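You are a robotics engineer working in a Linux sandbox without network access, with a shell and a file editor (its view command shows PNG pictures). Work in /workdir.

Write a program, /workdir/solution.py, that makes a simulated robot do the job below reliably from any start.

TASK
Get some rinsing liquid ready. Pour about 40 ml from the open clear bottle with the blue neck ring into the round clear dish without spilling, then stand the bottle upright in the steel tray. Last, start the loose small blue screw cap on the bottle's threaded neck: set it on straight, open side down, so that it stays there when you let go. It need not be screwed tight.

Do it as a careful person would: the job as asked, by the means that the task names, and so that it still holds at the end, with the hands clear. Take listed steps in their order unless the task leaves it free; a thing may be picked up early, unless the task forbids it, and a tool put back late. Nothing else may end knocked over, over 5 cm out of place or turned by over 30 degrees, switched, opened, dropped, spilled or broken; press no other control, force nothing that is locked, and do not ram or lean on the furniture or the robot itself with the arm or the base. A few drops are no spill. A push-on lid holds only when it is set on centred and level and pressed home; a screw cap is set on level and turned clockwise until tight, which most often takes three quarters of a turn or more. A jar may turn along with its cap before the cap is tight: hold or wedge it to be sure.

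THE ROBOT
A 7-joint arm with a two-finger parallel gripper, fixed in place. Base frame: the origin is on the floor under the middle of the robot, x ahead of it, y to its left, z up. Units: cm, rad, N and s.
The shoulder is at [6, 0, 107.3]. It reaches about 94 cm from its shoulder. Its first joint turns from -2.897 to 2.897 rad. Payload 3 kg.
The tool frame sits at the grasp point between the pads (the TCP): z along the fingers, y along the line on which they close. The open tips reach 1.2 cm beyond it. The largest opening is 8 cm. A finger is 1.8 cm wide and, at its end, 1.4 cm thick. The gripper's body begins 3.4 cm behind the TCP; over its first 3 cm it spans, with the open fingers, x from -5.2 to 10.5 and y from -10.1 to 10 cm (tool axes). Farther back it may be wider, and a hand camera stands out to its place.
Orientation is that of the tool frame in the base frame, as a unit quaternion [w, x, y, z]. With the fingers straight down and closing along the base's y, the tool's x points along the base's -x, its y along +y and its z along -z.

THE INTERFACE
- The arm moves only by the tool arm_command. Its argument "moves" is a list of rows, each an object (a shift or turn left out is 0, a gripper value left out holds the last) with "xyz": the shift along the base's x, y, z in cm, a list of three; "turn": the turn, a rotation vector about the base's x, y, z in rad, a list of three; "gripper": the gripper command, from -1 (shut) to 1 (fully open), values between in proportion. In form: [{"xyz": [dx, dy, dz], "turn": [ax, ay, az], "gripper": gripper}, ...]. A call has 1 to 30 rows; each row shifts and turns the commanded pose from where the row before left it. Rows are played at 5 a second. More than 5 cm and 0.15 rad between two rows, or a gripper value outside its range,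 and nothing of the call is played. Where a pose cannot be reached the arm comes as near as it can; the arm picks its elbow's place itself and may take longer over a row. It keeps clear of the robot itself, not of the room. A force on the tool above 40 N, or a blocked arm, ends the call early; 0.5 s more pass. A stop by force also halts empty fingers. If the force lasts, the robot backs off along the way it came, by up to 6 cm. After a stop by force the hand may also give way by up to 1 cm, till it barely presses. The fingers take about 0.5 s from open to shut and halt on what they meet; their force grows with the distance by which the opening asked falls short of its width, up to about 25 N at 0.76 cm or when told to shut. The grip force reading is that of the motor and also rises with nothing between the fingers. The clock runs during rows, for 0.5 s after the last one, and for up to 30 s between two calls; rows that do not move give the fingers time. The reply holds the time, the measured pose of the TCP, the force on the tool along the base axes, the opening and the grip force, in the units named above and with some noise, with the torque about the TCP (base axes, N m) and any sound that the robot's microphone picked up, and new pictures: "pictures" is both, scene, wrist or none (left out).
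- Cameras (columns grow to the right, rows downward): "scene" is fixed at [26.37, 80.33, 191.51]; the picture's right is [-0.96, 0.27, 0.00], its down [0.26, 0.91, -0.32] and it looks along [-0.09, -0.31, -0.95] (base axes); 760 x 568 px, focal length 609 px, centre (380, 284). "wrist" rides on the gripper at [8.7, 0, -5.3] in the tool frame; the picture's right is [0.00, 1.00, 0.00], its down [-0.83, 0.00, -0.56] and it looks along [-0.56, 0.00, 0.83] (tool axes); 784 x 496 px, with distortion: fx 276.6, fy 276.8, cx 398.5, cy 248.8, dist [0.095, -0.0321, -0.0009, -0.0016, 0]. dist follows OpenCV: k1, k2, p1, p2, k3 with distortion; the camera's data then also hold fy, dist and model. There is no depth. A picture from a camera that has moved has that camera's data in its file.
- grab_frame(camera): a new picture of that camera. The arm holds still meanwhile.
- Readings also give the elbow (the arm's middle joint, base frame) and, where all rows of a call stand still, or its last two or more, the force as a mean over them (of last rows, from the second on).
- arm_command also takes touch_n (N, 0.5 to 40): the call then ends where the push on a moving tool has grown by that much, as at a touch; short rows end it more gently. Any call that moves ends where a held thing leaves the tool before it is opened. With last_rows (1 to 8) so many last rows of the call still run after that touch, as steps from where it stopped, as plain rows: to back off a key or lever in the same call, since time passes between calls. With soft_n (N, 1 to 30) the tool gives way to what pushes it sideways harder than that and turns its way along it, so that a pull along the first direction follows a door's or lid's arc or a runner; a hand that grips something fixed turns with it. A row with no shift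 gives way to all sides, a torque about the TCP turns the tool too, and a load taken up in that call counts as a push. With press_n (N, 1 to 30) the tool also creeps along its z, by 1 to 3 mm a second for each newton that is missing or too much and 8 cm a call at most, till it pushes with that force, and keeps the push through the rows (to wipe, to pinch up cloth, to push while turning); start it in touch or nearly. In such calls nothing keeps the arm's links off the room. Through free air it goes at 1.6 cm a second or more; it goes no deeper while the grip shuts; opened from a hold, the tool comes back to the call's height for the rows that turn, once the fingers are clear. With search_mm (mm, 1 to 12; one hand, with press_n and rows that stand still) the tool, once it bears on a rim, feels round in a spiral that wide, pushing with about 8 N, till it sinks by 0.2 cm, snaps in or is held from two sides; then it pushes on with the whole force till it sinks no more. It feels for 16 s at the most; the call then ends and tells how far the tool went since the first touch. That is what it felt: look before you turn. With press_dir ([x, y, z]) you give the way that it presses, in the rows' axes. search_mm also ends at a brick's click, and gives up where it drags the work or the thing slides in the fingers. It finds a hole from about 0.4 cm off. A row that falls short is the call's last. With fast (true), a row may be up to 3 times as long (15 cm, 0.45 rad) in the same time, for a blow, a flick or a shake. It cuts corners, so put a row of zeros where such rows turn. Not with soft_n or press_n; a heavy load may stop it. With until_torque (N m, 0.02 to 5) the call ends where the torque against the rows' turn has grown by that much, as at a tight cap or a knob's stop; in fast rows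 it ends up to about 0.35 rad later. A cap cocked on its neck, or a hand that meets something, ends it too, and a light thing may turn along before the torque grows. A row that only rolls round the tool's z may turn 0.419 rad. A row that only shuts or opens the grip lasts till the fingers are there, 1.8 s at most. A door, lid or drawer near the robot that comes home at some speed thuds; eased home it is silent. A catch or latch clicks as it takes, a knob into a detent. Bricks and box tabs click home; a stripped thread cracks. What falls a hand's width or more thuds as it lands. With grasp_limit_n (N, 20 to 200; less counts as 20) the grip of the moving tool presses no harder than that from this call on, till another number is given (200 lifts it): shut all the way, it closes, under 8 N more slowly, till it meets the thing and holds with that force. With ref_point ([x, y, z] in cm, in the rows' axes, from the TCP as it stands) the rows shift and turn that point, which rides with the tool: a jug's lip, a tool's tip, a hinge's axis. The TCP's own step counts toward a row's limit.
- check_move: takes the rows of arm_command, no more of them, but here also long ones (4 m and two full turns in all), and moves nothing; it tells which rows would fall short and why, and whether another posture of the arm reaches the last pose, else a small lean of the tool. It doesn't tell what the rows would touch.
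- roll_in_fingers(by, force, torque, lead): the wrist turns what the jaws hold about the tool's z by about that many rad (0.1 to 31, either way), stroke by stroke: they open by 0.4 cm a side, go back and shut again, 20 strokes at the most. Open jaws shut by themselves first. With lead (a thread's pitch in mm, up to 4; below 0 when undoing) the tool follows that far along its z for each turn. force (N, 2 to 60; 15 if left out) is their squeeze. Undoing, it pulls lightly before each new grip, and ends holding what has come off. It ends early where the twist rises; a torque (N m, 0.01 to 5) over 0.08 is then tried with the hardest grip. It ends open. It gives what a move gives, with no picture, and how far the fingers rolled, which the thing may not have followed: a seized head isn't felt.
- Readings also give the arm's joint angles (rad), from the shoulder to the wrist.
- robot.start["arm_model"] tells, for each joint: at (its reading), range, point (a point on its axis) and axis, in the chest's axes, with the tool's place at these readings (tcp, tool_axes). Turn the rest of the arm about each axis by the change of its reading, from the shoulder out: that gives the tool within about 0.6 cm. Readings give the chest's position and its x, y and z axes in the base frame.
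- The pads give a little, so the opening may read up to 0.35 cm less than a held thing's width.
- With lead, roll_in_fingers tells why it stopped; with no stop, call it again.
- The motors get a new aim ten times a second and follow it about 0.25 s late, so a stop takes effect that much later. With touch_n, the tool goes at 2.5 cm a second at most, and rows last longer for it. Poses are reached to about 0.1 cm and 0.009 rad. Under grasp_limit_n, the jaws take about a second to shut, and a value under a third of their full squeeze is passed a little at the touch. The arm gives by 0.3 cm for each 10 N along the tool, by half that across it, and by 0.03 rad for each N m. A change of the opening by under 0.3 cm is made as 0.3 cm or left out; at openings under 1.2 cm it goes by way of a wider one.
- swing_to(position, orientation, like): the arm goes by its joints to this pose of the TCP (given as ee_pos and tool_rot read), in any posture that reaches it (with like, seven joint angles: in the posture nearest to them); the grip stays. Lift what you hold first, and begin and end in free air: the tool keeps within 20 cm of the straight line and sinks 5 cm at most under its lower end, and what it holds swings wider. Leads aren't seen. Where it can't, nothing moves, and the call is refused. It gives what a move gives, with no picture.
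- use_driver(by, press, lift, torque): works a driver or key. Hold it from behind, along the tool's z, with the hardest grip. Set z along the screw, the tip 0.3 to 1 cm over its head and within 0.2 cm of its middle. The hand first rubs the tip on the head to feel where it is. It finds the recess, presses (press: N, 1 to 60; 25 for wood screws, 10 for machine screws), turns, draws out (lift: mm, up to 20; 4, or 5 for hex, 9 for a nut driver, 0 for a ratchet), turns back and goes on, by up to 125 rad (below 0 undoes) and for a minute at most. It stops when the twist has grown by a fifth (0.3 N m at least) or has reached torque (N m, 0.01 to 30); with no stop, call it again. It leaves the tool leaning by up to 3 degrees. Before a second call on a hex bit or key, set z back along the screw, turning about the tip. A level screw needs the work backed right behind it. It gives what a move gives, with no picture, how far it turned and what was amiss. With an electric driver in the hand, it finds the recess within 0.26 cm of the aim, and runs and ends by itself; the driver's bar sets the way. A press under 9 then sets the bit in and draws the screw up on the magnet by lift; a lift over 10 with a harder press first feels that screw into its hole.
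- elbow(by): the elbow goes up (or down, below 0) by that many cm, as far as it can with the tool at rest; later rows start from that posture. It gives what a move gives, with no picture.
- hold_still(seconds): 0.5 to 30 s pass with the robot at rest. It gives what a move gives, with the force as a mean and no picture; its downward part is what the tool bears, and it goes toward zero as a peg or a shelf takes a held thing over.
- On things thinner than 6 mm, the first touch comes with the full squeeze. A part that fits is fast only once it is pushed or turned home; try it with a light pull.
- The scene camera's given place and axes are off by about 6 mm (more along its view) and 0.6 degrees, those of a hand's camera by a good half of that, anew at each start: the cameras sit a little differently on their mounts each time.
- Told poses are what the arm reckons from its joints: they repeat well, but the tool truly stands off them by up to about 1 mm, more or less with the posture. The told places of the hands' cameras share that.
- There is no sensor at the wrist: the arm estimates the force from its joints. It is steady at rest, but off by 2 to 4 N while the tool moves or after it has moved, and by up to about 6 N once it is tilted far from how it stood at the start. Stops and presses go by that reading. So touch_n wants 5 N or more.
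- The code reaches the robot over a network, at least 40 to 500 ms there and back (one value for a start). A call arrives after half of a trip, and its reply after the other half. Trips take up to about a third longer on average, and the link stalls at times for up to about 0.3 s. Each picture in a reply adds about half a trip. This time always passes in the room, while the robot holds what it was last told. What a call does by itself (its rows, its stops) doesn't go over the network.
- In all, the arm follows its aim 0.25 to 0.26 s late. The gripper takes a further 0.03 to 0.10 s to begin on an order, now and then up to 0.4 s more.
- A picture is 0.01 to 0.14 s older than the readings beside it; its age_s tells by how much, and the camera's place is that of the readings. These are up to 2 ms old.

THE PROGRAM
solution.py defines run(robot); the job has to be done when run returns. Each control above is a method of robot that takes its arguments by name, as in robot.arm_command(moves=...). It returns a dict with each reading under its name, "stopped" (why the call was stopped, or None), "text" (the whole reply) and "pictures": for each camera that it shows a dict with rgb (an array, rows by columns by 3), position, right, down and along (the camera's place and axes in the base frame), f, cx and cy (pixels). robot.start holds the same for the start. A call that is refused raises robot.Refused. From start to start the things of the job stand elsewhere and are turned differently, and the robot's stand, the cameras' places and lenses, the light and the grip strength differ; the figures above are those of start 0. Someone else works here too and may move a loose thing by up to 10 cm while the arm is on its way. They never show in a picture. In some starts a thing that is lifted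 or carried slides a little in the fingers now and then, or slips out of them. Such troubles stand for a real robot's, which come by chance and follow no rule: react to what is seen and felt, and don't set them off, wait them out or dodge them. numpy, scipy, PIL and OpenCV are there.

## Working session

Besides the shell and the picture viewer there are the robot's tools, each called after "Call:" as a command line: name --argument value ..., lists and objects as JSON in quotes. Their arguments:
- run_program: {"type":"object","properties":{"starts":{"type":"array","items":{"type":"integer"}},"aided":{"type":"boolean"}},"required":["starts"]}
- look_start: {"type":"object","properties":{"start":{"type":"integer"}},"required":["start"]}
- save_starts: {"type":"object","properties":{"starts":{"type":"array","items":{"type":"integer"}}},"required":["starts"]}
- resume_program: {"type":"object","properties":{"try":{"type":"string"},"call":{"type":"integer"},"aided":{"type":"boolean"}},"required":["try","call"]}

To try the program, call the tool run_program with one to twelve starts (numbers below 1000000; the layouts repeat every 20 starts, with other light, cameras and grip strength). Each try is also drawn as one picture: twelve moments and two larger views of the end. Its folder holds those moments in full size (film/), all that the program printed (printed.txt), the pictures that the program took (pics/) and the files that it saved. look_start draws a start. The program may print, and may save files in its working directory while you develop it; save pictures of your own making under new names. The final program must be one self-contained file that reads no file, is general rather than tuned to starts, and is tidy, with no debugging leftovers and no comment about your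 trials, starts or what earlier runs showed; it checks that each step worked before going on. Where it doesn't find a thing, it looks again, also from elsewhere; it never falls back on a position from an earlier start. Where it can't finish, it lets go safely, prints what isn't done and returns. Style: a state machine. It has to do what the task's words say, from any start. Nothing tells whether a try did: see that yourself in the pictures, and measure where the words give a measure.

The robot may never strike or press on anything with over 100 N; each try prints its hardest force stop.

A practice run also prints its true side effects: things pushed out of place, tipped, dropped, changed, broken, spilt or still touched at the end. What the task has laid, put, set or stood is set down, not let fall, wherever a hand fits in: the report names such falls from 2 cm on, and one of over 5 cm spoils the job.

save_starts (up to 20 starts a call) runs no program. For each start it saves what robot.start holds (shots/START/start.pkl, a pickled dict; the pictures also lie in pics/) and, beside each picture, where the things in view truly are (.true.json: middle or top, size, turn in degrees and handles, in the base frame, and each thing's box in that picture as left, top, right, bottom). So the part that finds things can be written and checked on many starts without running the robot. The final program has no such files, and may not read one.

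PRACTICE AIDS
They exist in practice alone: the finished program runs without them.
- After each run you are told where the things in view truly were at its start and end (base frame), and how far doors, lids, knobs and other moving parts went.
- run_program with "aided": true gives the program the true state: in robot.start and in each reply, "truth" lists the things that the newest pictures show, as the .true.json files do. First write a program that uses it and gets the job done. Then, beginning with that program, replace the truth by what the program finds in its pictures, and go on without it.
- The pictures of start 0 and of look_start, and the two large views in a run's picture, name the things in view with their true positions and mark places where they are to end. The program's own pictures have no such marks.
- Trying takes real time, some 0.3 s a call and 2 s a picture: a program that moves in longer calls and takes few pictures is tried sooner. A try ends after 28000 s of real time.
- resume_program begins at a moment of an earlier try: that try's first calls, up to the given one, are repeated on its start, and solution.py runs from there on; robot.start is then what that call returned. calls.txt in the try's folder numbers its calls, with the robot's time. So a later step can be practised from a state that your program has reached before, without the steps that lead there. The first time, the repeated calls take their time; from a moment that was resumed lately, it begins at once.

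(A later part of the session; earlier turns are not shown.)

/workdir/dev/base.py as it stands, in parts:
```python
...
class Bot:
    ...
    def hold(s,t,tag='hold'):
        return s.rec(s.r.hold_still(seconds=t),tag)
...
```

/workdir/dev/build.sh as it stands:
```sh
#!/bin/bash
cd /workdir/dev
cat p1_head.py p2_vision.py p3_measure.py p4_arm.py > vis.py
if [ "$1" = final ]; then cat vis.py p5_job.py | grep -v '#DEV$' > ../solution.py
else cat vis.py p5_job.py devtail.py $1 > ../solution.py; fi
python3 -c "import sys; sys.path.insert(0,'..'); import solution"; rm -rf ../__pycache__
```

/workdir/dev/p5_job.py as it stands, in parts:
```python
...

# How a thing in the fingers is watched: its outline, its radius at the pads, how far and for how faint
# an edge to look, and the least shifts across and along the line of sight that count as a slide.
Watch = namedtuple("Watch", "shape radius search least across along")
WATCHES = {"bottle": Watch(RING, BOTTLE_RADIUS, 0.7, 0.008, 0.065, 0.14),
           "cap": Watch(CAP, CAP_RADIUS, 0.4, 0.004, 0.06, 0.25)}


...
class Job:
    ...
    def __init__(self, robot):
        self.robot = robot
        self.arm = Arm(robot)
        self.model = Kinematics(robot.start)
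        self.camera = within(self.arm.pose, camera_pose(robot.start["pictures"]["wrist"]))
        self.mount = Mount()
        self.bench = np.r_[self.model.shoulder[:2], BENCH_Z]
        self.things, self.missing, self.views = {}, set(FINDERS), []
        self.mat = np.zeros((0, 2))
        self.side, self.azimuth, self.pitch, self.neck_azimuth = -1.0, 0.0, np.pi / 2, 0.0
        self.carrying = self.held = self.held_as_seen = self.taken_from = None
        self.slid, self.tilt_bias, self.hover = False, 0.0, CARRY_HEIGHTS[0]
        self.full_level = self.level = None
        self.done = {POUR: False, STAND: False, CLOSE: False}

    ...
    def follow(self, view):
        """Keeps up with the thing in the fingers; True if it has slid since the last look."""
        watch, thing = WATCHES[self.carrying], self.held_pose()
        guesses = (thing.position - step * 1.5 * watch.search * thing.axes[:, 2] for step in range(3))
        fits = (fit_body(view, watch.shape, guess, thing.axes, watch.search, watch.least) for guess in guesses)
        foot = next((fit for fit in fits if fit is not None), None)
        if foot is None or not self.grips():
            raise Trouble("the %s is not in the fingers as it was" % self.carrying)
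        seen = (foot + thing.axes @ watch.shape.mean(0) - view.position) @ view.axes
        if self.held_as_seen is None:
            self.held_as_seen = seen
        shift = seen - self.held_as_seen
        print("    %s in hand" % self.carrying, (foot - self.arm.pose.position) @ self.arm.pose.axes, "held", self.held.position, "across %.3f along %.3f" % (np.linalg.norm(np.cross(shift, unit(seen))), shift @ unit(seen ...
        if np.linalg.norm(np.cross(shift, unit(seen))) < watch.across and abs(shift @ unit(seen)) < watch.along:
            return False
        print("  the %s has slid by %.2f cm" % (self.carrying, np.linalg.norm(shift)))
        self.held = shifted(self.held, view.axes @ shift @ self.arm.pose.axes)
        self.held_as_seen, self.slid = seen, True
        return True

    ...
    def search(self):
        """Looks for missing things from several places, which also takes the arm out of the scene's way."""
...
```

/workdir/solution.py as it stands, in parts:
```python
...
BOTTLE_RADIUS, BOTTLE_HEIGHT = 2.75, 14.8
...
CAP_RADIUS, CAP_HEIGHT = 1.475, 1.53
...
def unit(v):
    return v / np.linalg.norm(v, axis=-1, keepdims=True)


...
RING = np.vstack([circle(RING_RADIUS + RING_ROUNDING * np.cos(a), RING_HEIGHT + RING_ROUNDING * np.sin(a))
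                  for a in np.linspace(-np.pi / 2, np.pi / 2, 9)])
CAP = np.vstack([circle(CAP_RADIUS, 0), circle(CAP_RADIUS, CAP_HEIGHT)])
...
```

```bash
cd /workdir/runs; for s in 55 57 64 91; do echo "== $s"; grep -E "bottle in hand|level|DOSE|STANDING|slid" 032_start$s/full.txt | sed -E 's/held \[[^]]*\]//; s/bottle in hand//' | cut -c1-110 | head -48; done
```

```text
== 55
    level 7.36 clear 0.84
    level 7.32 clear 0.88
    level 7.34 clear 0.81
     [-8.021  0.048  0.036]  across 0.000 along 0.000 5.49 42.7 34.1
    level 7.40 clear 0.81
     [-8.026  0.049  0.041]  across 0.002 along 0.007 5.49 42.4 35.7
     [-8.025  0.049  0.04 ]  across 0.002 along 0.005 5.49 42.6 38.0
     [-8.022  0.047  0.037]  across 0.001 along 0.001 5.49 42.4 40.5
     [-8.026  0.05   0.04 ]  across 0.003 along 0.006 5.49 43.5 42.8
     [-8.028  0.05   0.038]  across 0.005 along 0.005 5.49 42.8 46.3
     [-8.017  0.047  0.028]  across 0.002 along -0.009 5.49 42.3 49.8
     [-8.016  0.048  0.026]  across 0.001 along -0.012 5.49 42.1 51.1
     [-8.02   0.047  0.029]  across 0.003 along -0.007 5.47 41.9 52.4
     [-8.018  0.047  0.027]  across 0.002 along -0.009 5.47 42.4 53.7
     [-8.021  0.048  0.029]  across 0.003 along -0.007 5.47 42.1 55.0
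     [-8.019  0.047  0.027]  across 0.003 along -0.009 5.47 42.2 56.3
     [-8.024  0.048  0.039]  across 0.001 along 0.004 5.47 42.1 62.2
    level 6.00 clear 0.81
    DOSE tilt 84.84 from 7.34 got 6.00 bias 0.25
     [-8.021  0.048  0.033]  across 0.002 along -0.003 5.47 42.1 66.2
     [-8.018  0.045  0.074]  across 0.024 along 0.029 5.43 40.2 69.9
     [-8.018  0.046  0.074]  across 0.024 along 0.029 5.43 40.8 71.3
     [-8.017  0.046  0.073]  across 0.024 along 0.028 5.43 40.5 72.6
     [-8.019  0.045  0.075]  across 0.023 along 0.031 5.43 40.4 73.9
     [-8.018  0.045  0.074]  across 0.024 along 0.029 5.43 41.0 75.2
     [-8.016  0.046  0.072]  across 0.024 along 0.027 5.43 40.3 76.5
     [-8.021  0.046  0.083]  across 0.026 along 0.038 5.43 40.4 82.4
    level 5.80 clear 0.78
    DOSE tilt 85.87 from 6.00 got 5.80 bias 0.83
     [-8.028  0.048  0.087]  across 0.023 along 0.046 5.43 40.1 87.0
     [-8.019  0.046  0.079]  across 0.026 along 0.035 5.43 40.8 90.6
     [-8.013  0.045  0.072]  across 0.027 along 0.026 5.43 40.5 91.9
     [-8.015  0.046  0.075]  across 0.026 along 0.028 5.43 40.1 93.3
     [-8.016  0.045  0.075]  across 0.026 along 0.030 5.43 40.3 94.6
     [-8.01   0.045  0.07 ]  across 0.028 along 0.021 5.43 40.4 96.0
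     [-8.017  0.031  0.132]  across 0.059 along 0.078 5.38 37.1 102.1
    level 5.60 clear 0.71
    DOSE tilt 86.45 from 5.80 got 5.60 bias 0.95
     [-8.019  0.031  0.136]  across 0.060 along 0.081 5.38 37.0 105.4
     [-8.019  0.03   0.135]  across 0.059 along 0.081 5.38 37.4 108.0
     [-8.016  0.03   0.132]  across 0.060 along 0.077 5.38 37.4 109.1
     [-8.017  0.03   0.134]  across 0.060 along 0.079 5.38 37.2 111.6
     [-8.023  0.032  0.138]  across 0.057 along 0.086 5.38 37.2 114.2
    level 5.24 clear 0.82
    STANDING poured 44.6
== 57
    level 7.42 clear 0.72
    level 7.38 clear 0.76
    level 7.36 clear 0.83
     [-7.985 -0.021  0.   ]  across 0.000 along 0.000 5.48 25.7 34.1
    level 7.36 clear 0.80
     [-7.989 -0.021  0.004]  across 0.000 along 0.006 5.48 25.6 36.2
     [-7.997 -0.021  0.009]  across 0.004 along 0.014 5.48 25.8 38.6
     [-7.991 -0.02   0.005]  across 0.002 along 0.008 5.48 25.1 41.1
     [-7.986 -0.019 -0.001]  across 0.002 along -0.000 5.48 26.1 43.7
     [-7.994 -0.02   0.002]  across 0.006 along 0.007 5.48 25.3 47.3
     [-8.005  0.011  0.024]  across 0.031 along 0.032 5.41 24.1 50.8
     [-8.005  0.011  0.024]  across 0.031 along 0.032 5.41 23.4 52.3
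     [-8.004  0.011  0.024]  across 0.031 along 0.031 5.41 23.9 53.7
     [-8.004  0.01   0.024]  across 0.030 along 0.031 5.41 23.7 55.2
     [-7.999  0.008  0.021]  across 0.028 along 0.025 5.41 24.3 56.6
     [-8.008  0.018  0.007]  across 0.040 along 0.021 5.41 24.2 62.7
    level 6.30 clear 0.59
    DOSE tilt 84.84 from 7.36 got 6.30 bias 0.92
     [-8.018  0.019  0.014]  across 0.043 along 0.032 5.41 23.4 67.1
     [-8.009  0.014  0.004]  across 0.038 along 0.018 5.41 23.9 70.9
     [-8.01   0.015  0.006]  across 0.039 along 0.021 5.41 23.8 72.4
     [-8.012  0.015  0.008]  across 0.038 along 0.023 5.41 24.2 73.8
     [-8.008  0.014  0.004]  across 0.038 along 0.017 5.41 23.9 75.2
     [-8.007  0.014  0.005]  across 0.037 along 0.018 5.41 24.0 76.7
     [-8.004  0.017  0.014]  across 0.038 along 0.023 5.41 24.0 83.0
    level 5.68 clear 0.64
    DOSE tilt 86.21 from 6.30 got 5.68 bias 0.90
     [-8.014  0.009  0.02 ]  across 0.031 along 0.034 5.41 23.5 87.5
     [-8.01   0.009  0.017]  across 0.031 along 0.030 5.41 23.9 91.4
     [-7.999  0.007  0.007]  across 0.029 along 0.015 5.41 23.0 92.9
     [-8.001  0.008  0.011]  across 0.030 along 0.019 5.41 23.8 94.4
     [-8.002  0.009  0.01 ]  across 0.030 along 0.019 5.41 23.7 95.9
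     [-8.014  0.007  0.02 ]  across 0.029 along 0.034 5.41 24.4 97.3
     [-8.007  0.02   0.028]  across 0.040 along 0.037 5.41 24.3 103.6
    level 5.58 clear 0.61
    DOSE tilt 86.55 from 5.68 got 5.58 bias 1.01
     [-8.02   0.023  0.043]  across 0.042 along 0.057 5.41 23.5 107.2
     [-8.022  0.02   0.047]  across 0.039 along 0.060 5.41 23.7 109.8
     [-8.017  0.017  0.043]  across 0.037 along 0.054 5.41 23.4 110.9
     [-8.03   0.02   0.054]  across 0.039 along 0.072 5.41 23.4 113.6
     [-8.013  0.017  0.042]  across 0.036 along 0.051 5.41 24.1 114.7
     [-8.011  0.014  0.04 ]  across 0.034 along 0.048 5.41 23.2 117.3
    level 5.44 clear 0.87
    STANDING poured 40.8
== 64
    level 7.38 clear 0.93
    level 7.32 clear 0.96
    level 7.36 clear 0.94
     [-8.024  0.088  0.024]  across 0.000 along 0.000 5.45 21.1 42.3
    level 7.40 clear 0.93
     [-8.016  0.089  0.018]  across 0.003 along -0.011 5.45 20.6 45.6
     [-8.026  0.091  0.025]  across 0.003 along 0.002 5.45 20.7 49.2
     [-8.018  0.091  0.018]  across 0.003 along -0.009 5.45 21.5 52.9
     [-8.031  0.094  0.026]  across 0.007 along 0.005 5.45 21.0 57.5
     [-8.023  0.092  0.015]  across 0.006 along -0.009 5.45 20.4 62.3
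     [-8.015  0.089  0.006]  across 0.003 along -0.020 5.45 21.1 64.7
     [-8.016  0.09   0.008]  across 0.003 along -0.018 5.45 20.9 67.1
     [-8.01   0.091  0.001]  across 0.004 along -0.027 5.45 20.8 69.5
     [-8.022  0.088  0.018]  across 0.002 along -0.007 5.45 20.7 77.0
    level 5.96 clear 0.85
    DOSE tilt 84.62 from 7.36 got 5.96 bias -0.07
     [-8.017  0.088  0.007]  across 0.003 along -0.019 5.45 21.1 82.8
     [-8.013  0.087 -0.   ]  across 0.005 along -0.027 5.45 20.3 87.9
     [-8.011  0.085 -0.003]  across 0.006 along -0.030 5.45 20.9 90.3
     [-8.008  0.085 -0.005]  across 0.004 along -0.033 5.45 21.2 92.7
     [-8.011  0.084 -0.002]  across 0.006 along -0.029 5.45 21.1 95.1
     [-8.025  0.086  0.015]  across 0.006 along -0.008 5.45 20.7 102.5
    level 5.68 clear 0.85
    DOSE tilt 85.74 from 5.96 got 5.68 bias 0.43
     [-8.028  0.077  0.201]  across 0.098 along 0.148 5.4 20.2 108.5
  the bottle has slid by 0.18 cm
    level 5.62 clear 0.95
    STANDING poured 37.0
    level 5.64 clear 0.90
    level 5.68 clear 0.96
    level 5.68 clear 0.87
     [-8.061 -0.008  0.044]  across 0.000 along 0.000 5.45 20.6 159.6
    level 5.68 clear 0.84
     [-8.064 -0.007  0.047]  across 0.001 along 0.004 5.45 21.1 163.2
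     [-8.065 -0.009  0.048]  across 0.002 along 0.006 5.45 20.9 165.9
     [-8.069 -0.008  0.048]  across 0.004 along 0.008 5.45 20.5 170.6
     [-8.056 -0.009  0.031]  across 0.004 along -0.013 5.45 20.6 175.9
     [-8.06  -0.007  0.036]  across 0.004 along -0.006 5.45 20.6 178.3
     [-8.062 -0.006  0.037]  across 0.006 along -0.005 5.45 21.3 180.8
     [-8.06  -0.008  0.036]  across 0.005 along -0.007 5.45 20.6 183.2
     [-8.066 -0.007  0.046]  across 0.004 along 0.005 5.45 21.1 190.7
    level 5.38 clear 0.85
    DOSE tilt 85.74 from 5.68 got 5.38 bias -0.25
     [-8.063 -0.007  0.047]  across 0.001 along 0.004 5.45 20.7 195.5
     [-8.062 -0.007  0.043]  across 0.002 along 0.000 5.45 20.7 197.6
     [-8.064 -0.008  0.044]  across 0.002 along 0.003 5.45 20.5 201.0
     [-8.084  0.011  0.149]  across 0.044 along 0.100 5.38 19.9 204.4
    level 5.44 clear 0.97
== 91
    level 7.32 clear 0.87
    level 7.30 clear 0.91
    level 7.30 clear 0.89
     [-7.999 -0.026  0.079]  across 0.000 along 0.000 5.51 29.8 35.1
    level 7.32 clear 0.88
     [-7.998 -0.024  0.077]  across 0.002 along -0.002 5.51 30.0 38.2
     [-8.001 -0.022  0.082]  across 0.004 along 0.003 5.51 29.9 41.3
     [-8.001 -0.021  0.079]  across 0.005 along 0.001 5.51 30.0 44.1
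     [-7.994 -0.022  0.07 ]  across 0.005 along -0.010 5.51 30.0 47.5
     [-7.996 -0.026  0.067]  across 0.004 along -0.012 5.51 29.8 51.2
     [-8.002 -0.025  0.07 ]  across 0.007 along -0.006 5.51 29.6 55.1
     [-7.993 -0.026  0.061]  across 0.005 along -0.018 5.51 30.3 56.6
     [-7.992 -0.026  0.062]  across 0.004 along -0.018 5.51 30.0 58.2
     [-8.004 -0.025  0.072]  across 0.008 along -0.003 5.5 30.5 59.8
     [-7.997 -0.025  0.067]  across 0.005 along -0.011 5.5 30.1 61.4
     [-8.005 -0.022  0.076]  across 0.007 along 0.000 5.5 30.5 67.7
    level 5.74 clear 0.75
    DOSE tilt 84.81 from 7.30 got 5.74 bias -0.37
     [-8.036 -0.021  0.076]  across 0.033 along 0.018 5.48 29.9 72.8
     [-8.031 -0.023  0.068]  across 0.033 along 0.008 5.48 29.2 76.7
     [-8.033 -0.023  0.069]  across 0.033 along 0.010 5.48 29.2 78.5
     [-8.032 -0.021  0.07 ]  across 0.033 along 0.010 5.48 29.2 80.0
     [-8.032 -0.023  0.071]  across 0.032 along 0.012 5.48 29.3 81.6
     [-8.03  -0.022  0.068]  across 0.032 along 0.008 5.48 29.3 83.2
     [-8.03 -0.02  0.07]  across 0.031 along 0.010 5.48 28.8 89.5
    level 5.74 clear 0.75
    DOSE tilt 85.60 from 5.74 got 5.74 bias 0.42
     [-8.03  -0.02   0.069]  across 0.032 along 0.008 5.48 29.0 94.2
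     [-8.031 -0.024  0.063]  across 0.035 along 0.004 5.48 29.2 98.3
     [-8.034 -0.023  0.067]  across 0.036 along 0.009 5.48 29.0 99.9
     [-8.036 -0.024  0.068]  across 0.037 along 0.012 5.48 29.1 101.5
     [-8.043 -0.023  0.075]  across 0.038 along 0.021 5.48 29.0 103.1
     [-8.035 -0.025  0.066]  across 0.037 along 0.009 5.48 29.4 104.7
     [-8.036 -0.02   0.072]  across 0.035 along 0.015 5.48 29.6 111.1
    level 5.48 clear 0.74
    DOSE tilt 86.07 from 5.74 got 5.48 bias 0.31
     [-8.034 -0.018  0.069]  across 0.035 along 0.010 5.48 29.2 113.4
     [-8.025 -0.024  0.063]  across 0.031 along 0.001 5.47 29.1 116.6
     [-8.034 -0.023  0.072]  across 0.033 along 0.014 5.47 29.6 119.8
    level 5.48 clear 0.77
    STANDING poured 38.7
  the cap has slid by 0.40 cm
```

```bash
cd /workdir/dev; cat p2_vision.py; cat t47.py
```

```text
# ---------------------------------------------------------------- pictures

def camera_pose(picture):
    u, _, vt = np.linalg.svd(np.c_[picture["right"], picture["down"], picture["along"]])
    return Pose(np.array(picture["position"], float), u @ vt)


class View:
    """One picture with its camera model and its colours relative to the bench mat."""

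    def __init__(self, picture, mount=None, pose=None):
        self.told_position, self.told_axes = pose or camera_pose(picture)
        self.focal = np.array([picture["f"], picture.get("fy", picture["f"])], float)
        self.centre = np.array([picture["cx"], picture["cy"]], float)
        self.dist = np.array(picture.get("dist", np.zeros(5)), float)
        self.remount(np.zeros(6) if mount is None else mount)

        rgb = cv2.GaussianBlur(np.asarray(picture["rgb"], np.float32), (0, 0), 0.7)
        log = np.log(rgb + 15)
        blue = (log[..., 2] - log[..., 0] > 0.45) & (log[..., 1] - log[..., 0] > 0.2)
        mat = np.median(rgb[blue] if blue.any() else rgb.reshape(-1, 3), axis=0)
        log = log - np.log(mat + 15)
        self.light = log.mean(axis=2)
        self.grey = log[..., 0] - log[..., 2]
        self.violet = 0.33 * self.grey - (log[..., 1] - log[..., 2])
        # Linear in the colours and blind to both mat and grey, so blur does not shift its edges.
        self.dye = rgb @ unit(np.cross(np.ones(3), mat) + 1e-6).astype(np.float32) / mat[2]

    def remount(self, mount):
        """Corrects the told camera place by a shift and a turn along its own axes."""
        self.position = self.told_position + self.told_axes @ mount[:3]
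        self.axes = self.told_axes @ turn(mount[3:])
        return self

    def project(self, points):
        q = (np.asarray(points) - self.position) @ self.axes
        depth = np.maximum(q[..., 2], 1e-3)
        x, y = q[..., 0] / depth, q[..., 1] / depth
        k1, k2, p1, p2, k3 = self.dist
        r2 = np.minimum(x * x + y * y, 3.0)
        k = 1 + r2 * (k1 + r2 * (k2 + r2 * k3))
        bounded_x, bounded_y = np.clip(x, -2, 2), np.clip(y, -2, 2)
        xy = bounded_x * bounded_y
        u = x * k + 2 * p1 * xy + p2 * (r2 + 2 * bounded_x ** 2)
        v = y * k + 2 * p2 * xy + p1 * (r2 + 2 * bounded_y ** 2)
        return np.stack([u, v], -1) * self.focal + self.centre

    def shows(self, pixels, border=2):
        rows, columns = self.grey.shape
        return ((pixels >= border) & (pixels <= np.array([columns, rows]) - 1 - border)).all(-1)

    def pixels_per_cm(self, point):
        return self.focal[0] / max((point - self.position) @ self.axes[:, 2], 1.0)


def sample(image, pixels):
    return ndimage.map_coordinates(image, [pixels[..., 1], pixels[..., 0]], order=1, mode="nearest")


class Ground:
    """A square of the bench, onto whose level planes a picture is laid out."""

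    STEP = 0.3

    def __init__(self, view, centre, reach):
        self.view = view
        steps = np.arange(-reach, reach + self.STEP, self.STEP)
        self.x, self.y = np.meshgrid(centre[0] + steps, centre[1] + steps)
        self.z = centre[2]
        self.within = np.hypot(self.x - centre[0], self.y - centre[1]) <= reach

    def lay(self, height, *images):
        points = np.stack([self.x, self.y, np.full_like(self.x, self.z + height)], -1)
        pixels = np.clip(self.view.project(points), -9, 9999).astype(np.float32)
        return [cv2.remap(image.astype(np.float32), pixels, None, cv2.INTER_LINEAR) for image in images]

    def mean(self, layer, reach, region):
        steps = np.arange(-int(reach / self.STEP) - 1, int(reach / self.STEP) + 2) * self.STEP
        kernel = region(*np.meshgrid(steps, steps)).astype(np.float32)
        return cv2.filter2D(layer, -1, kernel / kernel.sum(), borderType=cv2.BORDER_CONSTANT)

    def ring_mean(self, layer, inner, outer):
        return self.mean(layer, outer, lambda x, y: (np.hypot(x, y) >= inner) & (np.hypot(x, y) <= outer))

    def peaks(self, score, least, count=4):
        score = np.where(self.within, score, 0.0)
        for _ in range(count):
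            at = np.unravel_index(score.argmax(), score.shape)
            if score[at] < least:
                return
            yield np.array([self.x[at], self.y[at], self.z]), float(score[at]), at
            score[np.hypot(self.x - self.x[at], self.y - self.y[at]) < 4] = 0


def mat_likeness(view):
    return ramp(np.abs(view.grey), 0.3, 0.18) * ramp(np.abs(view.violet), 0.09, 0.05)


def mat_points(view, centre, reach):
    """Places round centre where the picture shows bare mat on all sides."""
    ground = Ground(view, centre, reach)
    mat, = ground.lay(0.0, mat_likeness(view))
    bare = ground.ring_mean(mat, 0, 0.7) > 0.9
    return np.c_[ground.x[bare], ground.y[bare]]


def circle(radius, height, count=72):
    return radius * heading(np.linspace(0, 2 * np.pi, count, endpoint=False)) + height * UP


def rounded_box(half, rounding, height):
    around = heading((np.arange(32) + 0.5) * np.pi / 16)
    return np.sign(around) * np.r_[half - rounding, 0] + rounding * around + height * UP


RING = np.vstack([circle(RING_RADIUS + RING_ROUNDING * np.cos(a), RING_HEIGHT + RING_ROUNDING * np.sin(a))
                  for a in np.linspace(-np.pi / 2, np.pi / 2, 9)])
CAP = np.vstack([circle(CAP_RADIUS, 0), circle(CAP_RADIUS, CAP_HEIGHT)])
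DISH = np.vstack([circle(DISH_FOOT_RADIUS, 0), circle(DISH_RADIUS, DISH_HEIGHT)])
TRAY = np.vstack([rounded_box(TRAY_HALF - 0.5, 1.0, 0), rounded_box(TRAY_HALF, 1.3, TRAY_HEIGHT)])

Edges = namedtuple("Edges", "points pixels normals share")
Sighting = namedtuple("Sighting", "foot yaw score")


def trace(view, image, shape, foot, axes, width, least, count=72):
    """Looks for a convex shape's outline, where image falls off outward, within width pixels."""
    corners = view.project(foot + shape @ axes.T)
    hull = cv2.convexHull(corners.astype(np.float32), returnPoints=False)[:, 0]
    hull = np.r_[hull, hull[0]]
    run = np.r_[0, np.cumsum(np.linalg.norm(np.diff(corners[hull], axis=0), axis=1))]
    along = np.linspace(0, run[-1], count, endpoint=False)
    points = np.stack([np.interp(along, run, shape[hull, k]) for k in range(3)], -1)
    pixels = view.project(foot + points @ axes.T)
    tangents = np.roll(pixels, -1, 0) - np.roll(pixels, 1, 0) + 1e-9
    normals = unit(np.c_[tangents[:, 1], -tangents[:, 0]])
    normals *= np.sign(((pixels - pixels.mean(0)) * normals).sum())
    offsets = np.arange(-width - 2, width + 2.01, 0.125)
    profile = sample(image, pixels[:, None] + offsets[:, None] * normals[:, None])
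    fall = -8 * ndimage.gaussian_filter1d(profile, 5, axis=1, order=1)[:, 16:-16]
    offsets = offsets[16:-16]
    best = (fall * (1 - 0.4 * (offsets / width) ** 2)).argmax(1)
    rows = np.arange(count)
    for _ in range(8):
        ahead, behind = np.minimum(best + 1, len(offsets) - 1), np.maximum(best - 1, 0)
        best = np.where(fall[rows, ahead] > fall[rows, best], ahead,
                        np.where(fall[rows, behind] > fall[rows, best], behind, best))
    found = pixels + offsets[best, None] * normals
    good = (fall[rows, best] > least) & (best > 0) & (best < len(offsets) - 1) & view.shows(found)
    return Edges(points[good], found[good], normals[good], good.mean())


def misfit(view, edges, foot, axes):
    return ((view.project(foot + edges.points @ axes.T) - edges.pixels) * edges.normals).sum(1)


def fit_outline(view, image, shape, foot, least, yaw=None, search=0.8):
    """Shifts an upright shape on the bench (and turns it, if it has a yaw) onto its outline."""
    def pose(x):
        return np.r_[x[:2], foot[2]], turn(UP * (0.0 if yaw is None else yaw + x[2] / 6))

    x = np.r_[foot[:2], 0.0]
    scale = view.pixels_per_cm(foot + shape.mean(0))
    for width in (search, search / 2, search / 4):
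        edges = trace(view, image, shape, *pose(x), max(2.5, width * scale), least)
        if edges.share < 0.25:
            return Sighting(foot, yaw, 0.0)
        x = least_squares(lambda x: np.r_[misfit(view, edges, *pose(x)), 0.01 * x[2]], x,
                          loss="soft_l1", f_scale=0.5).x
    error = misfit(view, edges, *pose(x))
    close = np.abs(error - np.clip(np.median(error), -1.5, 1.5)) < max(1.2, 0.15 * scale)
    return Sighting(pose(x)[0], None if yaw is None else yaw + x[2] / 6, edges.share * close.mean())


def fit_dish(view, foot):
    """The dish near foot; its faint, doubled edges call for several first guesses."""
    fits = (fit_outline(view, np.minimum(view.grey, 0.6), DISH, foot + aside, 0.02, search=1.0)
            for aside in np.vstack([np.zeros(3), circle(1.6, 0, 6)]))
    return max(fits, key=lambda fit: fit.score)


def bottle_sightings(ground):
    view = ground.view
    violet, = ground.lay(RING_HEIGHT, np.clip(view.violet, -0.02, 0.12))
    beside = np.maximum(ground.ring_mean(violet, 0, 0.7), ground.ring_mean(violet, 1.9, 2.4))
    score = ramp(ground.ring_mean(violet, 1.1, 1.5) - beside, 0.0, 0.07)
    for height in (2.0, 5.0, 8.0):
        clear, = ground.lay(height, ramp(view.grey, 0.15, 0.3))
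        score *= ground.ring_mean(clear, 0, 2.2)
    for foot, value, _ in ground.peaks(score, 0.15):
        fit = fit_outline(view, view.dye, RING, foot, 0.008, search=0.5)
        yield fit._replace(score=np.sqrt(value) * fit.score)


def cap_sightings(ground):
    view = ground.view
    violet, mat = ground.lay(CAP_HEIGHT / 2, ramp(view.violet, 0.06, 0.12), mat_likeness(view))
    score = (ground.ring_mean(violet, 0, 1.2) * (1 - ground.ring_mean(violet, 2.4, 3.2)) ** 3
             * ramp(ground.ring_mean(mat, 2.2, 3.2), -0.2, 0.5))
    for foot, value, _ in ground.peaks(score, 0.4):
        fit = fit_outline(view, view.violet, CAP, foot, 0.008)
        yield fit._replace(score=value * fit.score)


def dish_sightings(ground):
    view = ground.view
    glassy = ramp(view.grey, 0.15, 0.28) * ramp(view.grey, 0.95, 0.75) * ramp(np.abs(view.violet), 0.1, 0.06)
    glassy, mat = ground.lay(DISH_HEIGHT / 2, glassy, mat_likeness(view))
    score = (ground.ring_mean(glassy, 0, 4.2) * (1 - ground.ring_mean(glassy, 5.4, 7.0))
             * ramp(ground.ring_mean(mat, 5.6, 7.0), 0.0, 0.5))
    for foot, value, _ in ground.peaks(score, 0.35):
        fit = fit_dish(view, foot)
        yield fit._replace(score=np.sqrt(value) * fit.score)


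def tray_sightings(ground):
    view = ground.view
    steel = (ramp(view.grey, 0.55, 0.7) * ramp(view.grey, 1.5, 1.3)
             * ramp(np.abs(view.violet + 0.06), 0.14, 0.09))
    bright, steel, mat = ground.lay(TRAY_HEIGHT / 2, ramp(view.light, -0.6, -0.2), steel, mat_likeness(view))
    yaws = np.arange(12) * np.pi / 12
    scores = []
    for yaw in yaws:
        def beyond(x, y):
            return np.maximum(np.abs(x * np.cos(yaw) + y * np.sin(yaw)) - TRAY_HALF[0],
                              np.abs(y * np.cos(yaw) - x * np.sin(yaw)) - TRAY_HALF[1])
        scores.append(ground.mean(steel, 8, lambda x, y: beyond(x, y) < -0.3) ** 2
                      * ground.mean(mat, 10, lambda x, y: np.abs(beyond(x, y) - 1.1) < 0.6))
    score = np.max(scores, 0) * ramp(ground.ring_mean(bright, 0, 3.5), 0.1, 0.6)
    for foot, value, at in ground.peaks(score, 0.25):
        yaw = yaws[np.argmax([s[at] for s in scores])]
        fit = fit_outline(view, np.minimum(view.grey, 1.0), TRAY, foot, 0.06, yaw, search=1.5)
        yield fit._replace(score=np.sqrt(value) * fit.score)


FINDERS = {"bottle": bottle_sightings, "cap": cap_sightings, "dish": dish_sightings, "tray": tray_sightings}


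def find(name, view, centre, reach):
    """The best sighting of a thing within reach of centre, or None."""
    best = max(FINDERS[name](Ground(view, centre, reach + 8)), key=lambda s: s.score, default=None)
    return best if best is not None and best.score > 0.4 else None


import glob,re,numpy as np,pickle
R=[]
for r in sorted(glob.glob('/workdir/runs/02[078]*')):
    try: T=open(r+'/full.txt').read().split('\n')
    except: continue
    d=[(i,l) for i,l in enumerate(T) if 'DOSE' in l]
    if not d: continue
    i,l=d[-1]; m=re.findall(r'-?\d+\.\d+',l); tilt,got=float(m[0]),float(m[2])
    rest=T[i+1:]
    if any('pour' == x.split(': ')[-1] for x in rest): continue
    lv=[float(re.findall(r'\d+\.\d+',x)[0]) for x in rest if x.strip().startswith('level')]
    first=[float(re.findall(r'\d+\.\d+',x)[0]) for x in T if x.strip().startswith('level')][:4]
    model=5.82-(np.radians(tilt-85))*25.5
    R.append((first[0],first[1],first[2],first[3],model,got,lv[0])); print(r[14:],first,'model %.2f hand %.2f standing'%(model,got),lv)
R=np.array(R); print(R.mean(0).round(3),R.std(0).round(3))
m,h,s=R[:,4:].T
vmh,vms,vhs=np.var(m-h),np.var(m-s),np.var(h-s)
print('sd model %.3f hand %.3f standing %.3f'%tuple(np.sqrt(np.abs([(vmh+vms-vhs)/2,(vmh+vhs-vms)/2,(vms+vhs-vmh)/2]))))
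L=pickle.load(open('/workdir/runs/028_start26/log.pkl','rb'))
for t in L[0]['truth']: print(t)
```

```bash
cd /workdir/dev; cat > t54.py <<'E'
import glob,re,numpy as np
rows=[]
for r in sorted(glob.glob('/workdir/runs/02[789]*')+glob.glob('/workdir/runs/03*')):
    try: T=open(r+'/full.txt').read().split('\n')
    except: continue
    first=None;last=None;hold=[]
    for i,l in enumerate(T):
        if 'grasp_bottle' in l: first=None;last=None;hold=[]
        if 'bottle in hand' in l:
            m=re.search(r'across (\S+) along (\S+) (\S+) (\S+) (\S+)',l)
            if not m: continue
            ac,al,op=map(float,m.groups()[:3])
            if first is None: first=op
            hold.append((ac,al,op-first))
        if 'has slid' in l and 'bottle' in l: last=None; hold.append((9,9,0))
        if 'DOSE' in l:
            m=re.findall(r'-?\d+\.\d+',l); last=(float(m[2]),float(m[3]),hold[-1])
        if 'STANDING' in l and last is not None:
            st=float(re.findall(r'\d+\.\d+',T[i-1])[0])
            rows.append((last[2][2],last[2][0],last[2][1],last[1],last[0]-st,r[14:])); last=None
for x in sorted(rows): print('dOpen %.2f across %.3f along %.3f bias %.2f  hand-standing %.2f %s'%x)
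E
python3 t54.py
```

```text
dOpen -0.11 across 0.059 along 0.078 bias 0.95  hand-standing 0.36 032_start55
dOpen -0.09 across 0.042 along 0.109 bias 2.98  hand-standing 0.36 032_start58
dOpen -0.07 across 0.040 along 0.037 bias 1.01  hand-standing 0.14 032_start57
dOpen -0.06 across 0.047 along 0.023 bias 0.41  hand-standing 0.12 028_start36
dOpen -0.05 across 0.042 along 0.000 bias -0.00  hand-standing -0.04 028_start38
dOpen -0.04 across 0.005 along 0.009 bias -0.31  hand-standing -0.04 027_start27
dOpen -0.04 across 0.007 along -0.002 bias 0.11  hand-standing 0.00 028_start27
dOpen -0.04 across 0.011 along -0.042 bias -0.27  hand-standing -0.16 029_start46
dOpen -0.03 across 0.013 along 0.029 bias 0.28  hand-standing 0.06 030_start50
dOpen -0.03 across 0.019 along -0.024 bias -0.30  hand-standing -0.08 028_start28
dOpen -0.03 across 0.035 along 0.015 bias 0.31  hand-standing 0.00 032_start91
dOpen -0.02 across 0.003 along 0.007 bias 0.01  hand-standing -0.04 027_start30
dOpen -0.02 across 0.007 along 0.008 bias -0.40  hand-standing -0.04 027_start21
dOpen -0.02 across 0.007 along 0.026 bias -0.25  hand-standing -0.10 031_start54
dOpen -0.02 across 0.009 along 0.003 bias -0.26  hand-standing 0.00 027_start22
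dOpen -0.02 across 0.012 along 0.003 bias -0.53  hand-standing -0.02 029_start44
dOpen -0.02 across 0.023 along 0.077 bias -0.05  hand-standing 0.12 031_start51
dOpen -0.02 across 0.037 along -0.024 bias -0.40  hand-standing 0.02 029_start49
dOpen -0.02 across 0.005 along -0.021 bias -0.11  hand-standing -0.12 028_start34
dOpen -0.02 across 0.007 along -0.006 bias -0.37  hand-standing -0.10 032_start71
dOpen -0.02 across 0.010 along -0.003 bias -0.16  hand-standing 0.04 029_start43
dOpen -0.02 across 0.020 along -0.005 bias -0.31  hand-standing -0.08 030_start43
dOpen -0.02 across 0.024 along -0.007 bias -0.22  hand-standing -0.02 032_start60
dOpen -0.01 across 0.006 along -0.007 bias -0.19  hand-standing -0.02 030_start49
dOpen -0.01 across 0.003 along 0.002 bias -0.18  hand-standing 0.00 030_start47
dOpen -0.01 across 0.010 along -0.014 bias -0.38  hand-standing -0.06 027_start26
dOpen -0.01 across 0.014 along -0.027 bias -0.54  hand-standing -0.12 028_start26
dOpen -0.01 across 0.018 along 0.020 bias -0.29  hand-standing 0.00 031_start56
dOpen -0.01 across 0.024 along 0.054 bias 0.16  hand-standing 0.04 030_start42
dOpen -0.01 across 0.027 along -0.019 bias -0.29  hand-standing 0.00 030_start44
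dOpen 0.00 across 0.001 along -0.000 bias -0.11  hand-standing -0.02 027_start33
dOpen 0.00 across 0.001 along 0.007 bias -0.13  hand-standing -0.08 031_start48
dOpen 0.00 across 0.002 along 0.001 bias -0.16  hand-standing -0.08 028_start33
dOpen 0.00 across 0.002 along 0.008 bias -0.35  hand-standing -0.04 031_start47
dOpen 0.00 across 0.004 along -0.023 bias 0.23  hand-standing 0.04 030_start45
dOpen 0.00 across 0.004 along 0.005 bias -0.25  hand-standing -0.06 032_start64
dOpen 0.00 across 0.005 along -0.000 bias 0.27  hand-standing -0.04 031_start49
dOpen 0.00 across 0.005 along 0.002 bias -0.13  hand-standing -0.12 031_start44
dOpen 0.00 across 0.005 along 0.009 bias 0.20  hand-standing -0.08 029_start53
dOpen 0.00 across 0.007 along -0.020 bias 0.43  hand-standing 0.00 031_start45
dOpen 0.00 across 0.007 along -0.011 bias 0.38  hand-standing -0.08 028_start40
dOpen 0.00 across 0.007 along -0.007 bias -0.17  hand-standing -0.06 031_start46
dOpen 0.00 across 0.007 along -0.005 bias -0.27  hand-standing -0.06 031_start42
dOpen 0.00 across 0.008 along -0.007 bias -0.01  hand-standing -0.04 027_start23
dOpen 0.00 across 0.008 along -0.000 bias -0.11  hand-standing -0.02 029_start47
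dOpen 0.00 across 0.009 along 0.004 bias 0.01  hand-standing 0.10 032_start89
dOpen 0.00 across 0.010 along -0.011 bias 0.02  hand-standing 0.08 027_start31
dOpen 0.00 across 0.010 along 0.000 bias 0.22  hand-standing 0.10 028_start23
dOpen 0.00 across 0.010 along 0.013 bias 0.10  hand-standing 0.02 028_start41
dOpen 0.00 across 0.011 along -0.005 bias -0.34  hand-standing -0.06 029_start42
dOpen 0.00 across 0.011 along -0.001 bias -0.30  hand-standing 0.08 029_start51
dOpen 0.00 across 0.012 along -0.001 bias -0.05  hand-standing -0.10 032_start67
dOpen 0.00 across 0.013 along -0.006 bias -0.14  hand-standing -0.14 028_start39
dOpen 0.00 across 0.014 along -0.023 bias 0.17  hand-standing 0.12 031_start43
dOpen 0.00 across 0.016 along -0.008 bias -0.26  hand-standing -0.02 027_start32
dOpen 0.00 across 0.019 along -0.039 bias -0.06  hand-standing -0.10 032_start59
dOpen 0.00 across 0.020 along -0.020 bias -0.27  hand-standing -0.14 029_start48
dOpen 0.00 across 0.020 along -0.010 bias -0.41  hand-standing 0.04 027_start29
dOpen 0.00 across 0.021 along -0.016 bias 0.19  hand-standing -0.02 029_start45
dOpen 0.00 across 0.022 along -0.041 bias -0.59  hand-standing 0.02 031_start31
dOpen 0.00 across 0.023 along -0.005 bias 0.37  hand-standing 0.08 029_start52
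dOpen 0.00 across 0.025 along -0.034 bias -0.46  hand-standing 0.00 032_start76
dOpen 0.00 across 0.033 along -0.001 bias -0.30  hand-standing 0.00 032_start69
dOpen 0.00 across 0.035 along -0.010 bias -0.50  hand-standing -0.18 030_start48
dOpen 0.00 across 0.037 along -0.030 bias -0.11  hand-standing -0.18 028_start37
```

```bash
cd /workdir/dev; cp p5_job.py p5_v5.py; python3 - <<'E'
s=open('p5_job.py').read()
old='''# How a thing in the fingers is watched: its outline, its radius at the pads, how far and for how faint
# an edge to look, and the least shifts across and along the line of sight that count as a slide.
Watch = namedtuple("Watch", "shape radius search least across along")
WATCHES = {"bottle": Watch(RING, BOTTLE_RADIUS, 0.7, 0.008, 0.065, 0.14),
           "cap": Watch(CAP, CAP_RADIUS, 0.4, 0.004, 0.06, 0.25)}
'''
new='''# How a thing in the fingers is watched: its outline, its radius at the pads, how far and for how faint
# an edge to look, and what counts as a slide: shifts across and along the line of sight, or of the jaws.
Watch = namedtuple("Watch", "shape radius search least across along jaws")
WATCHES = {"bottle": Watch(RING, BOTTLE_RADIUS, 0.7, 0.008, 0.065, 0.14, 0.055),
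           "cap": Watch(CAP, CAP_RADIUS, 0.4, 0.004, 0.06, 0.25, 0.4)}
'''
assert old in s; s=s.replace(old,new)
old='''            self.held_as_seen = seen
        shift = seen - self.held_as_seen
'''
new='''            self.held_as_seen, self.held_width = seen, self.arm.opening
        shift = seen - self.held_as_seen
'''
assert old in s; s=s.replace(old,new)
old='''        if np.linalg.norm(np.cross(shift, unit(seen))) < watch.across and abs(shift @ unit(seen)) < watch.along:
            return False
'''
new='''        if (np.linalg.norm(np.cross(shift, unit(seen))) < watch.across and abs(shift @ unit(seen)) < watch.along
                and abs(self.arm.opening - self.held_width) < watch.jaws):
            return False
'''
assert old in s; s=s.replace(old,new)
old='''        self.held_as_seen, self.slid = seen, True
'''
new='''        self.held_as_seen, self.held_width, self.slid = seen, self.arm.opening, True
'''
assert old in s; s=s.replace(old,new)
old='''        self.carrying = self.held = self.held_as_seen = self.taken_from = None
'''
new='''        self.carrying = self.held = self.held_as_seen = self.held_width = self.taken_from = None
'''
assert old in s; s=s.replace(old,new)
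open('p5_job.py','w').write(s)
E
./build.sh final; grep -n -i -E "dev|debug|start [0-9]|trial|TODO" ../solution.py; wc -l ../solution.py; awk 'length>118' ../solution.py
python3 - <<'E'
import ast,re,collections
src=open('/workdir/solution.py').read(); t=ast.parse(src)
names=collections.Counter(re.findall(r'[A-Za-z_][A-Za-z_0-9]*',src))
for n in ast.walk(t):
    if isinstance(n,(ast.FunctionDef,ast.ClassDef)) and names[n.name]<2: print('unused def',n.name)
    if isinstance(n,ast.Name) and isinstance(n.ctx,ast.Store) and names[n.id]<2: print('unused name',n.id)
    if isinstance(n,ast.Attribute) and isinstance(n.ctx,ast.Store) and names[n.attr]<2: print('unused attr',n.attr)
    if isinstance(n,ast.alias) and names[n.asname or n.name]<2: print('unused import',n.name)
for f in ast.walk(t):
    if isinstance(f,ast.FunctionDef):
        st={n.id for n in ast.walk(f) if isinstance(n,ast.Name) and isinstance(n.ctx,ast.Store)}|{a.arg for a in f.args.args}
        ld={n.id for n in ast.walk(f) if isinstance(n,ast.Name) and isinstance(n.ctx,ast.Load)}
        if st-ld-{'_','self'}: print(f.name,st-ld-{'_','self'})
E
```

```text
1350 ../solution.py
```

View /workdir/runs/032_start69/film.png

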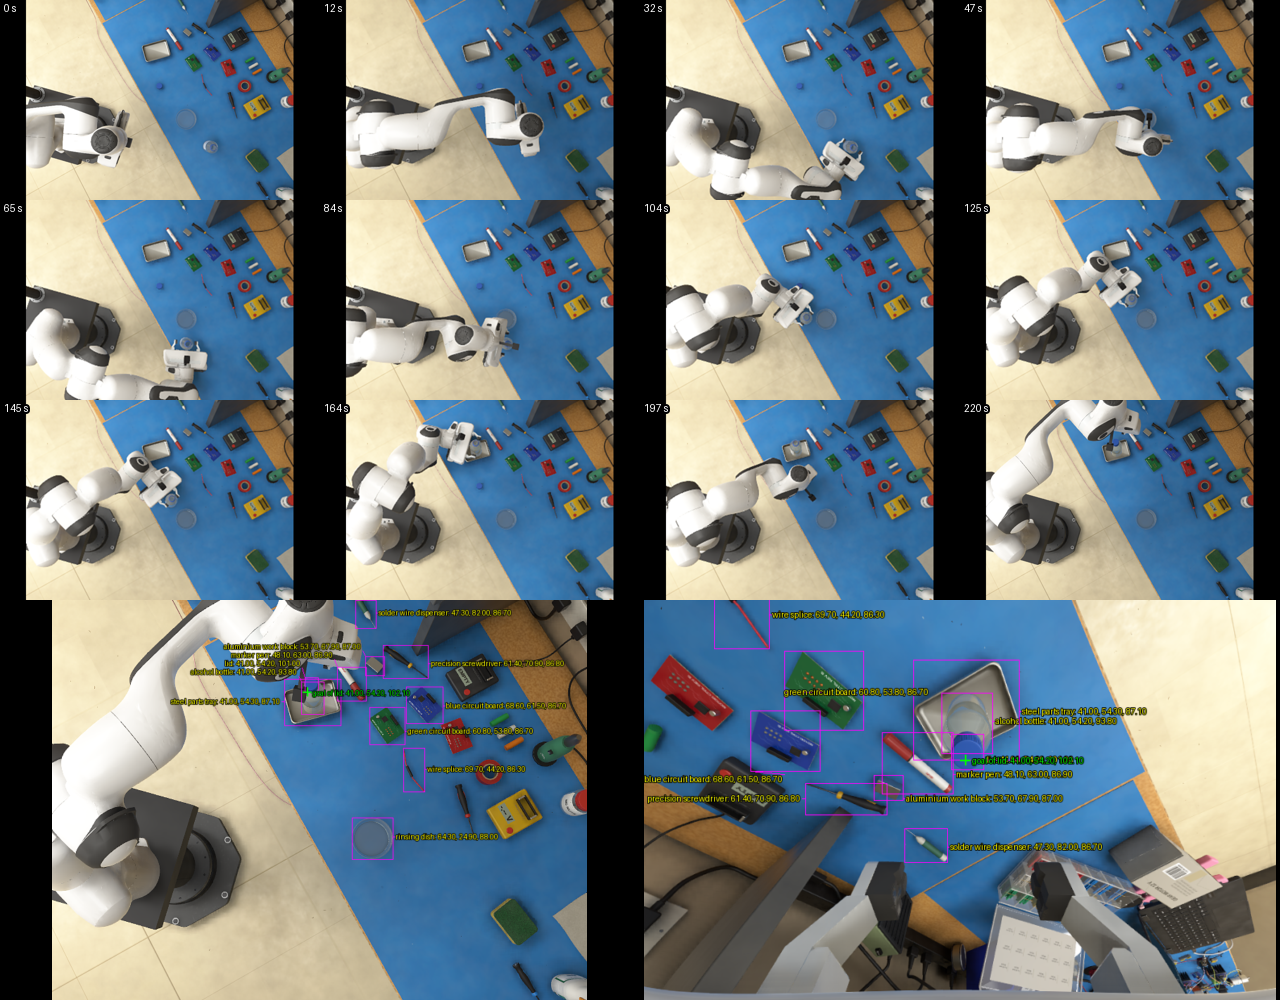

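```bash
cd /workdir; grep -n "the job" solution.py; python3 - <<'E'
import re
s=open('/workdir/solution.py').read()
print('triple blanks',len(re.findall(r'\n\n\n\n',s)),'trailing ws',len(re.findall(r'[ \t]+\n',s)))
for i,l in enumerate(s.split('\n'),1):
    if '#' in l or 'print(' in l: print(i,l.strip())
E
md5sum solution.py; sed -n '/def release_bottle/,/def survey/p' solution.py
```

```text
630:# ---------------------------------------------------------------- the job
triple blanks 0 trailing ws 0
16 # Shapes of the things; heights count from each thing's foot.
73 # ---------------------------------------------------------------- pictures
98 # Linear in the colours and blind to both mat and grey, so blur does not shift its edges.
317 # ---------------------------------------------------------------- close measurements
325 if shape is RING:  # its far side is dulled by the neck in front of it
392 # ---------------------------------------------------------------- the arm
394 # The robot's own camera mast, and postures that lead from behind it over the shoulder to the front.
630 # ---------------------------------------------------------------- the job
636 # Held at POUR_TILT, the bottle drains to POUR_LEVEL; each further rad lowers that by LEVEL_PER_RAD.
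648 # Where the cap is tried on the neck, nearest first; the fingers centre it better across than along.
652 # How a thing in the fingers is watched: its outline, its radius at the pads, how far and for how faint
653 # an edge to look, and what counts as a slide: shifts across and along the line of sight, or of the jaws.
726 print("%.0f s: %s" % (self.arm.reply["time_s"], state.__name__))
730 print("  trouble:", trouble)
734 print(("done: " if done else "NOT done: ") + step)
736 # ------------------------------------------------------------ looking
781 print("  the %s has been moved" % name)
829 print("  the %s has slid by %.2f cm" % (self.carrying, np.linalg.norm(shift)))
845 # ------------------------------------------------------------ planning
969 # ------------------------------------------------------------ moving
1076 # ------------------------------------------------------------ states
1112 print("  not found:", ", ".join(sorted(self.missing)))
1190 print("  %.1f ml poured so far" % self.poured())
71e12c7717617d96c692651e09360831  solution.py
    def release_bottle(self):
        """Opens the fingers and backs out the way they came."""
        foot = self.held_pose().position
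        self.arm.let_go(OPEN)
        self.carrying = None
        self.things["bottle"] = Sighting(np.r_[foot[:2], min(foot[2], self.bench[2] + TRAY_FLOOR)], None, 1.0)
        self.mount.new_place()
        back = -heading(self.azimuth)
        self.arm.go(shifted(self.arm.aim, 4.5 * back + 1.0 * UP), speed=5.0)
        self.arm.go(shifted(self.arm.aim, 4.5 * back + 4.0 * UP), shifted(self.arm.aim, 4.5 * back + 11.0 * UP))

    def free_hand(self):
        """Puts what the hand holds back where it was taken from, unless it is the bottle and can stand here."""
        place = self.taken_from
        if self.carrying == "bottle":
            if self.grips():
                if self.bottle_tilt() > 0.1:
                    self.tip(self.bottle_tilt(), 0.0, 0.5)
                below = np.r_[self.held_pose().position[:2], self.bench[2]]
                if place is None or self.can_stand(below):
                    place = below
                else:
                    self.carry(place, self.plan_grip(self.side, place)[1])
                self.lower(place)
            self.release_bottle()
        elif self.carrying == "cap":
            if self.grips() and place is not None:
                self.azimuth = self.plan_cap()[0]
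                self.rise(CAP_CARRY_HEIGHT)
                self.swing(holding(self.held, place + CAP_CARRY_HEIGHT * UP, self.azimuth))
                self.arm.go(holding(self.held, place + 1.0 * UP, self.azimuth))
                self.lower(place)
            self.arm.let_go(CAP_OPENING)
            self.carrying = None
        self.rise(CAP_CARRY_HEIGHT)

    # ------------------------------------------------------------ states

    def survey(self):
```

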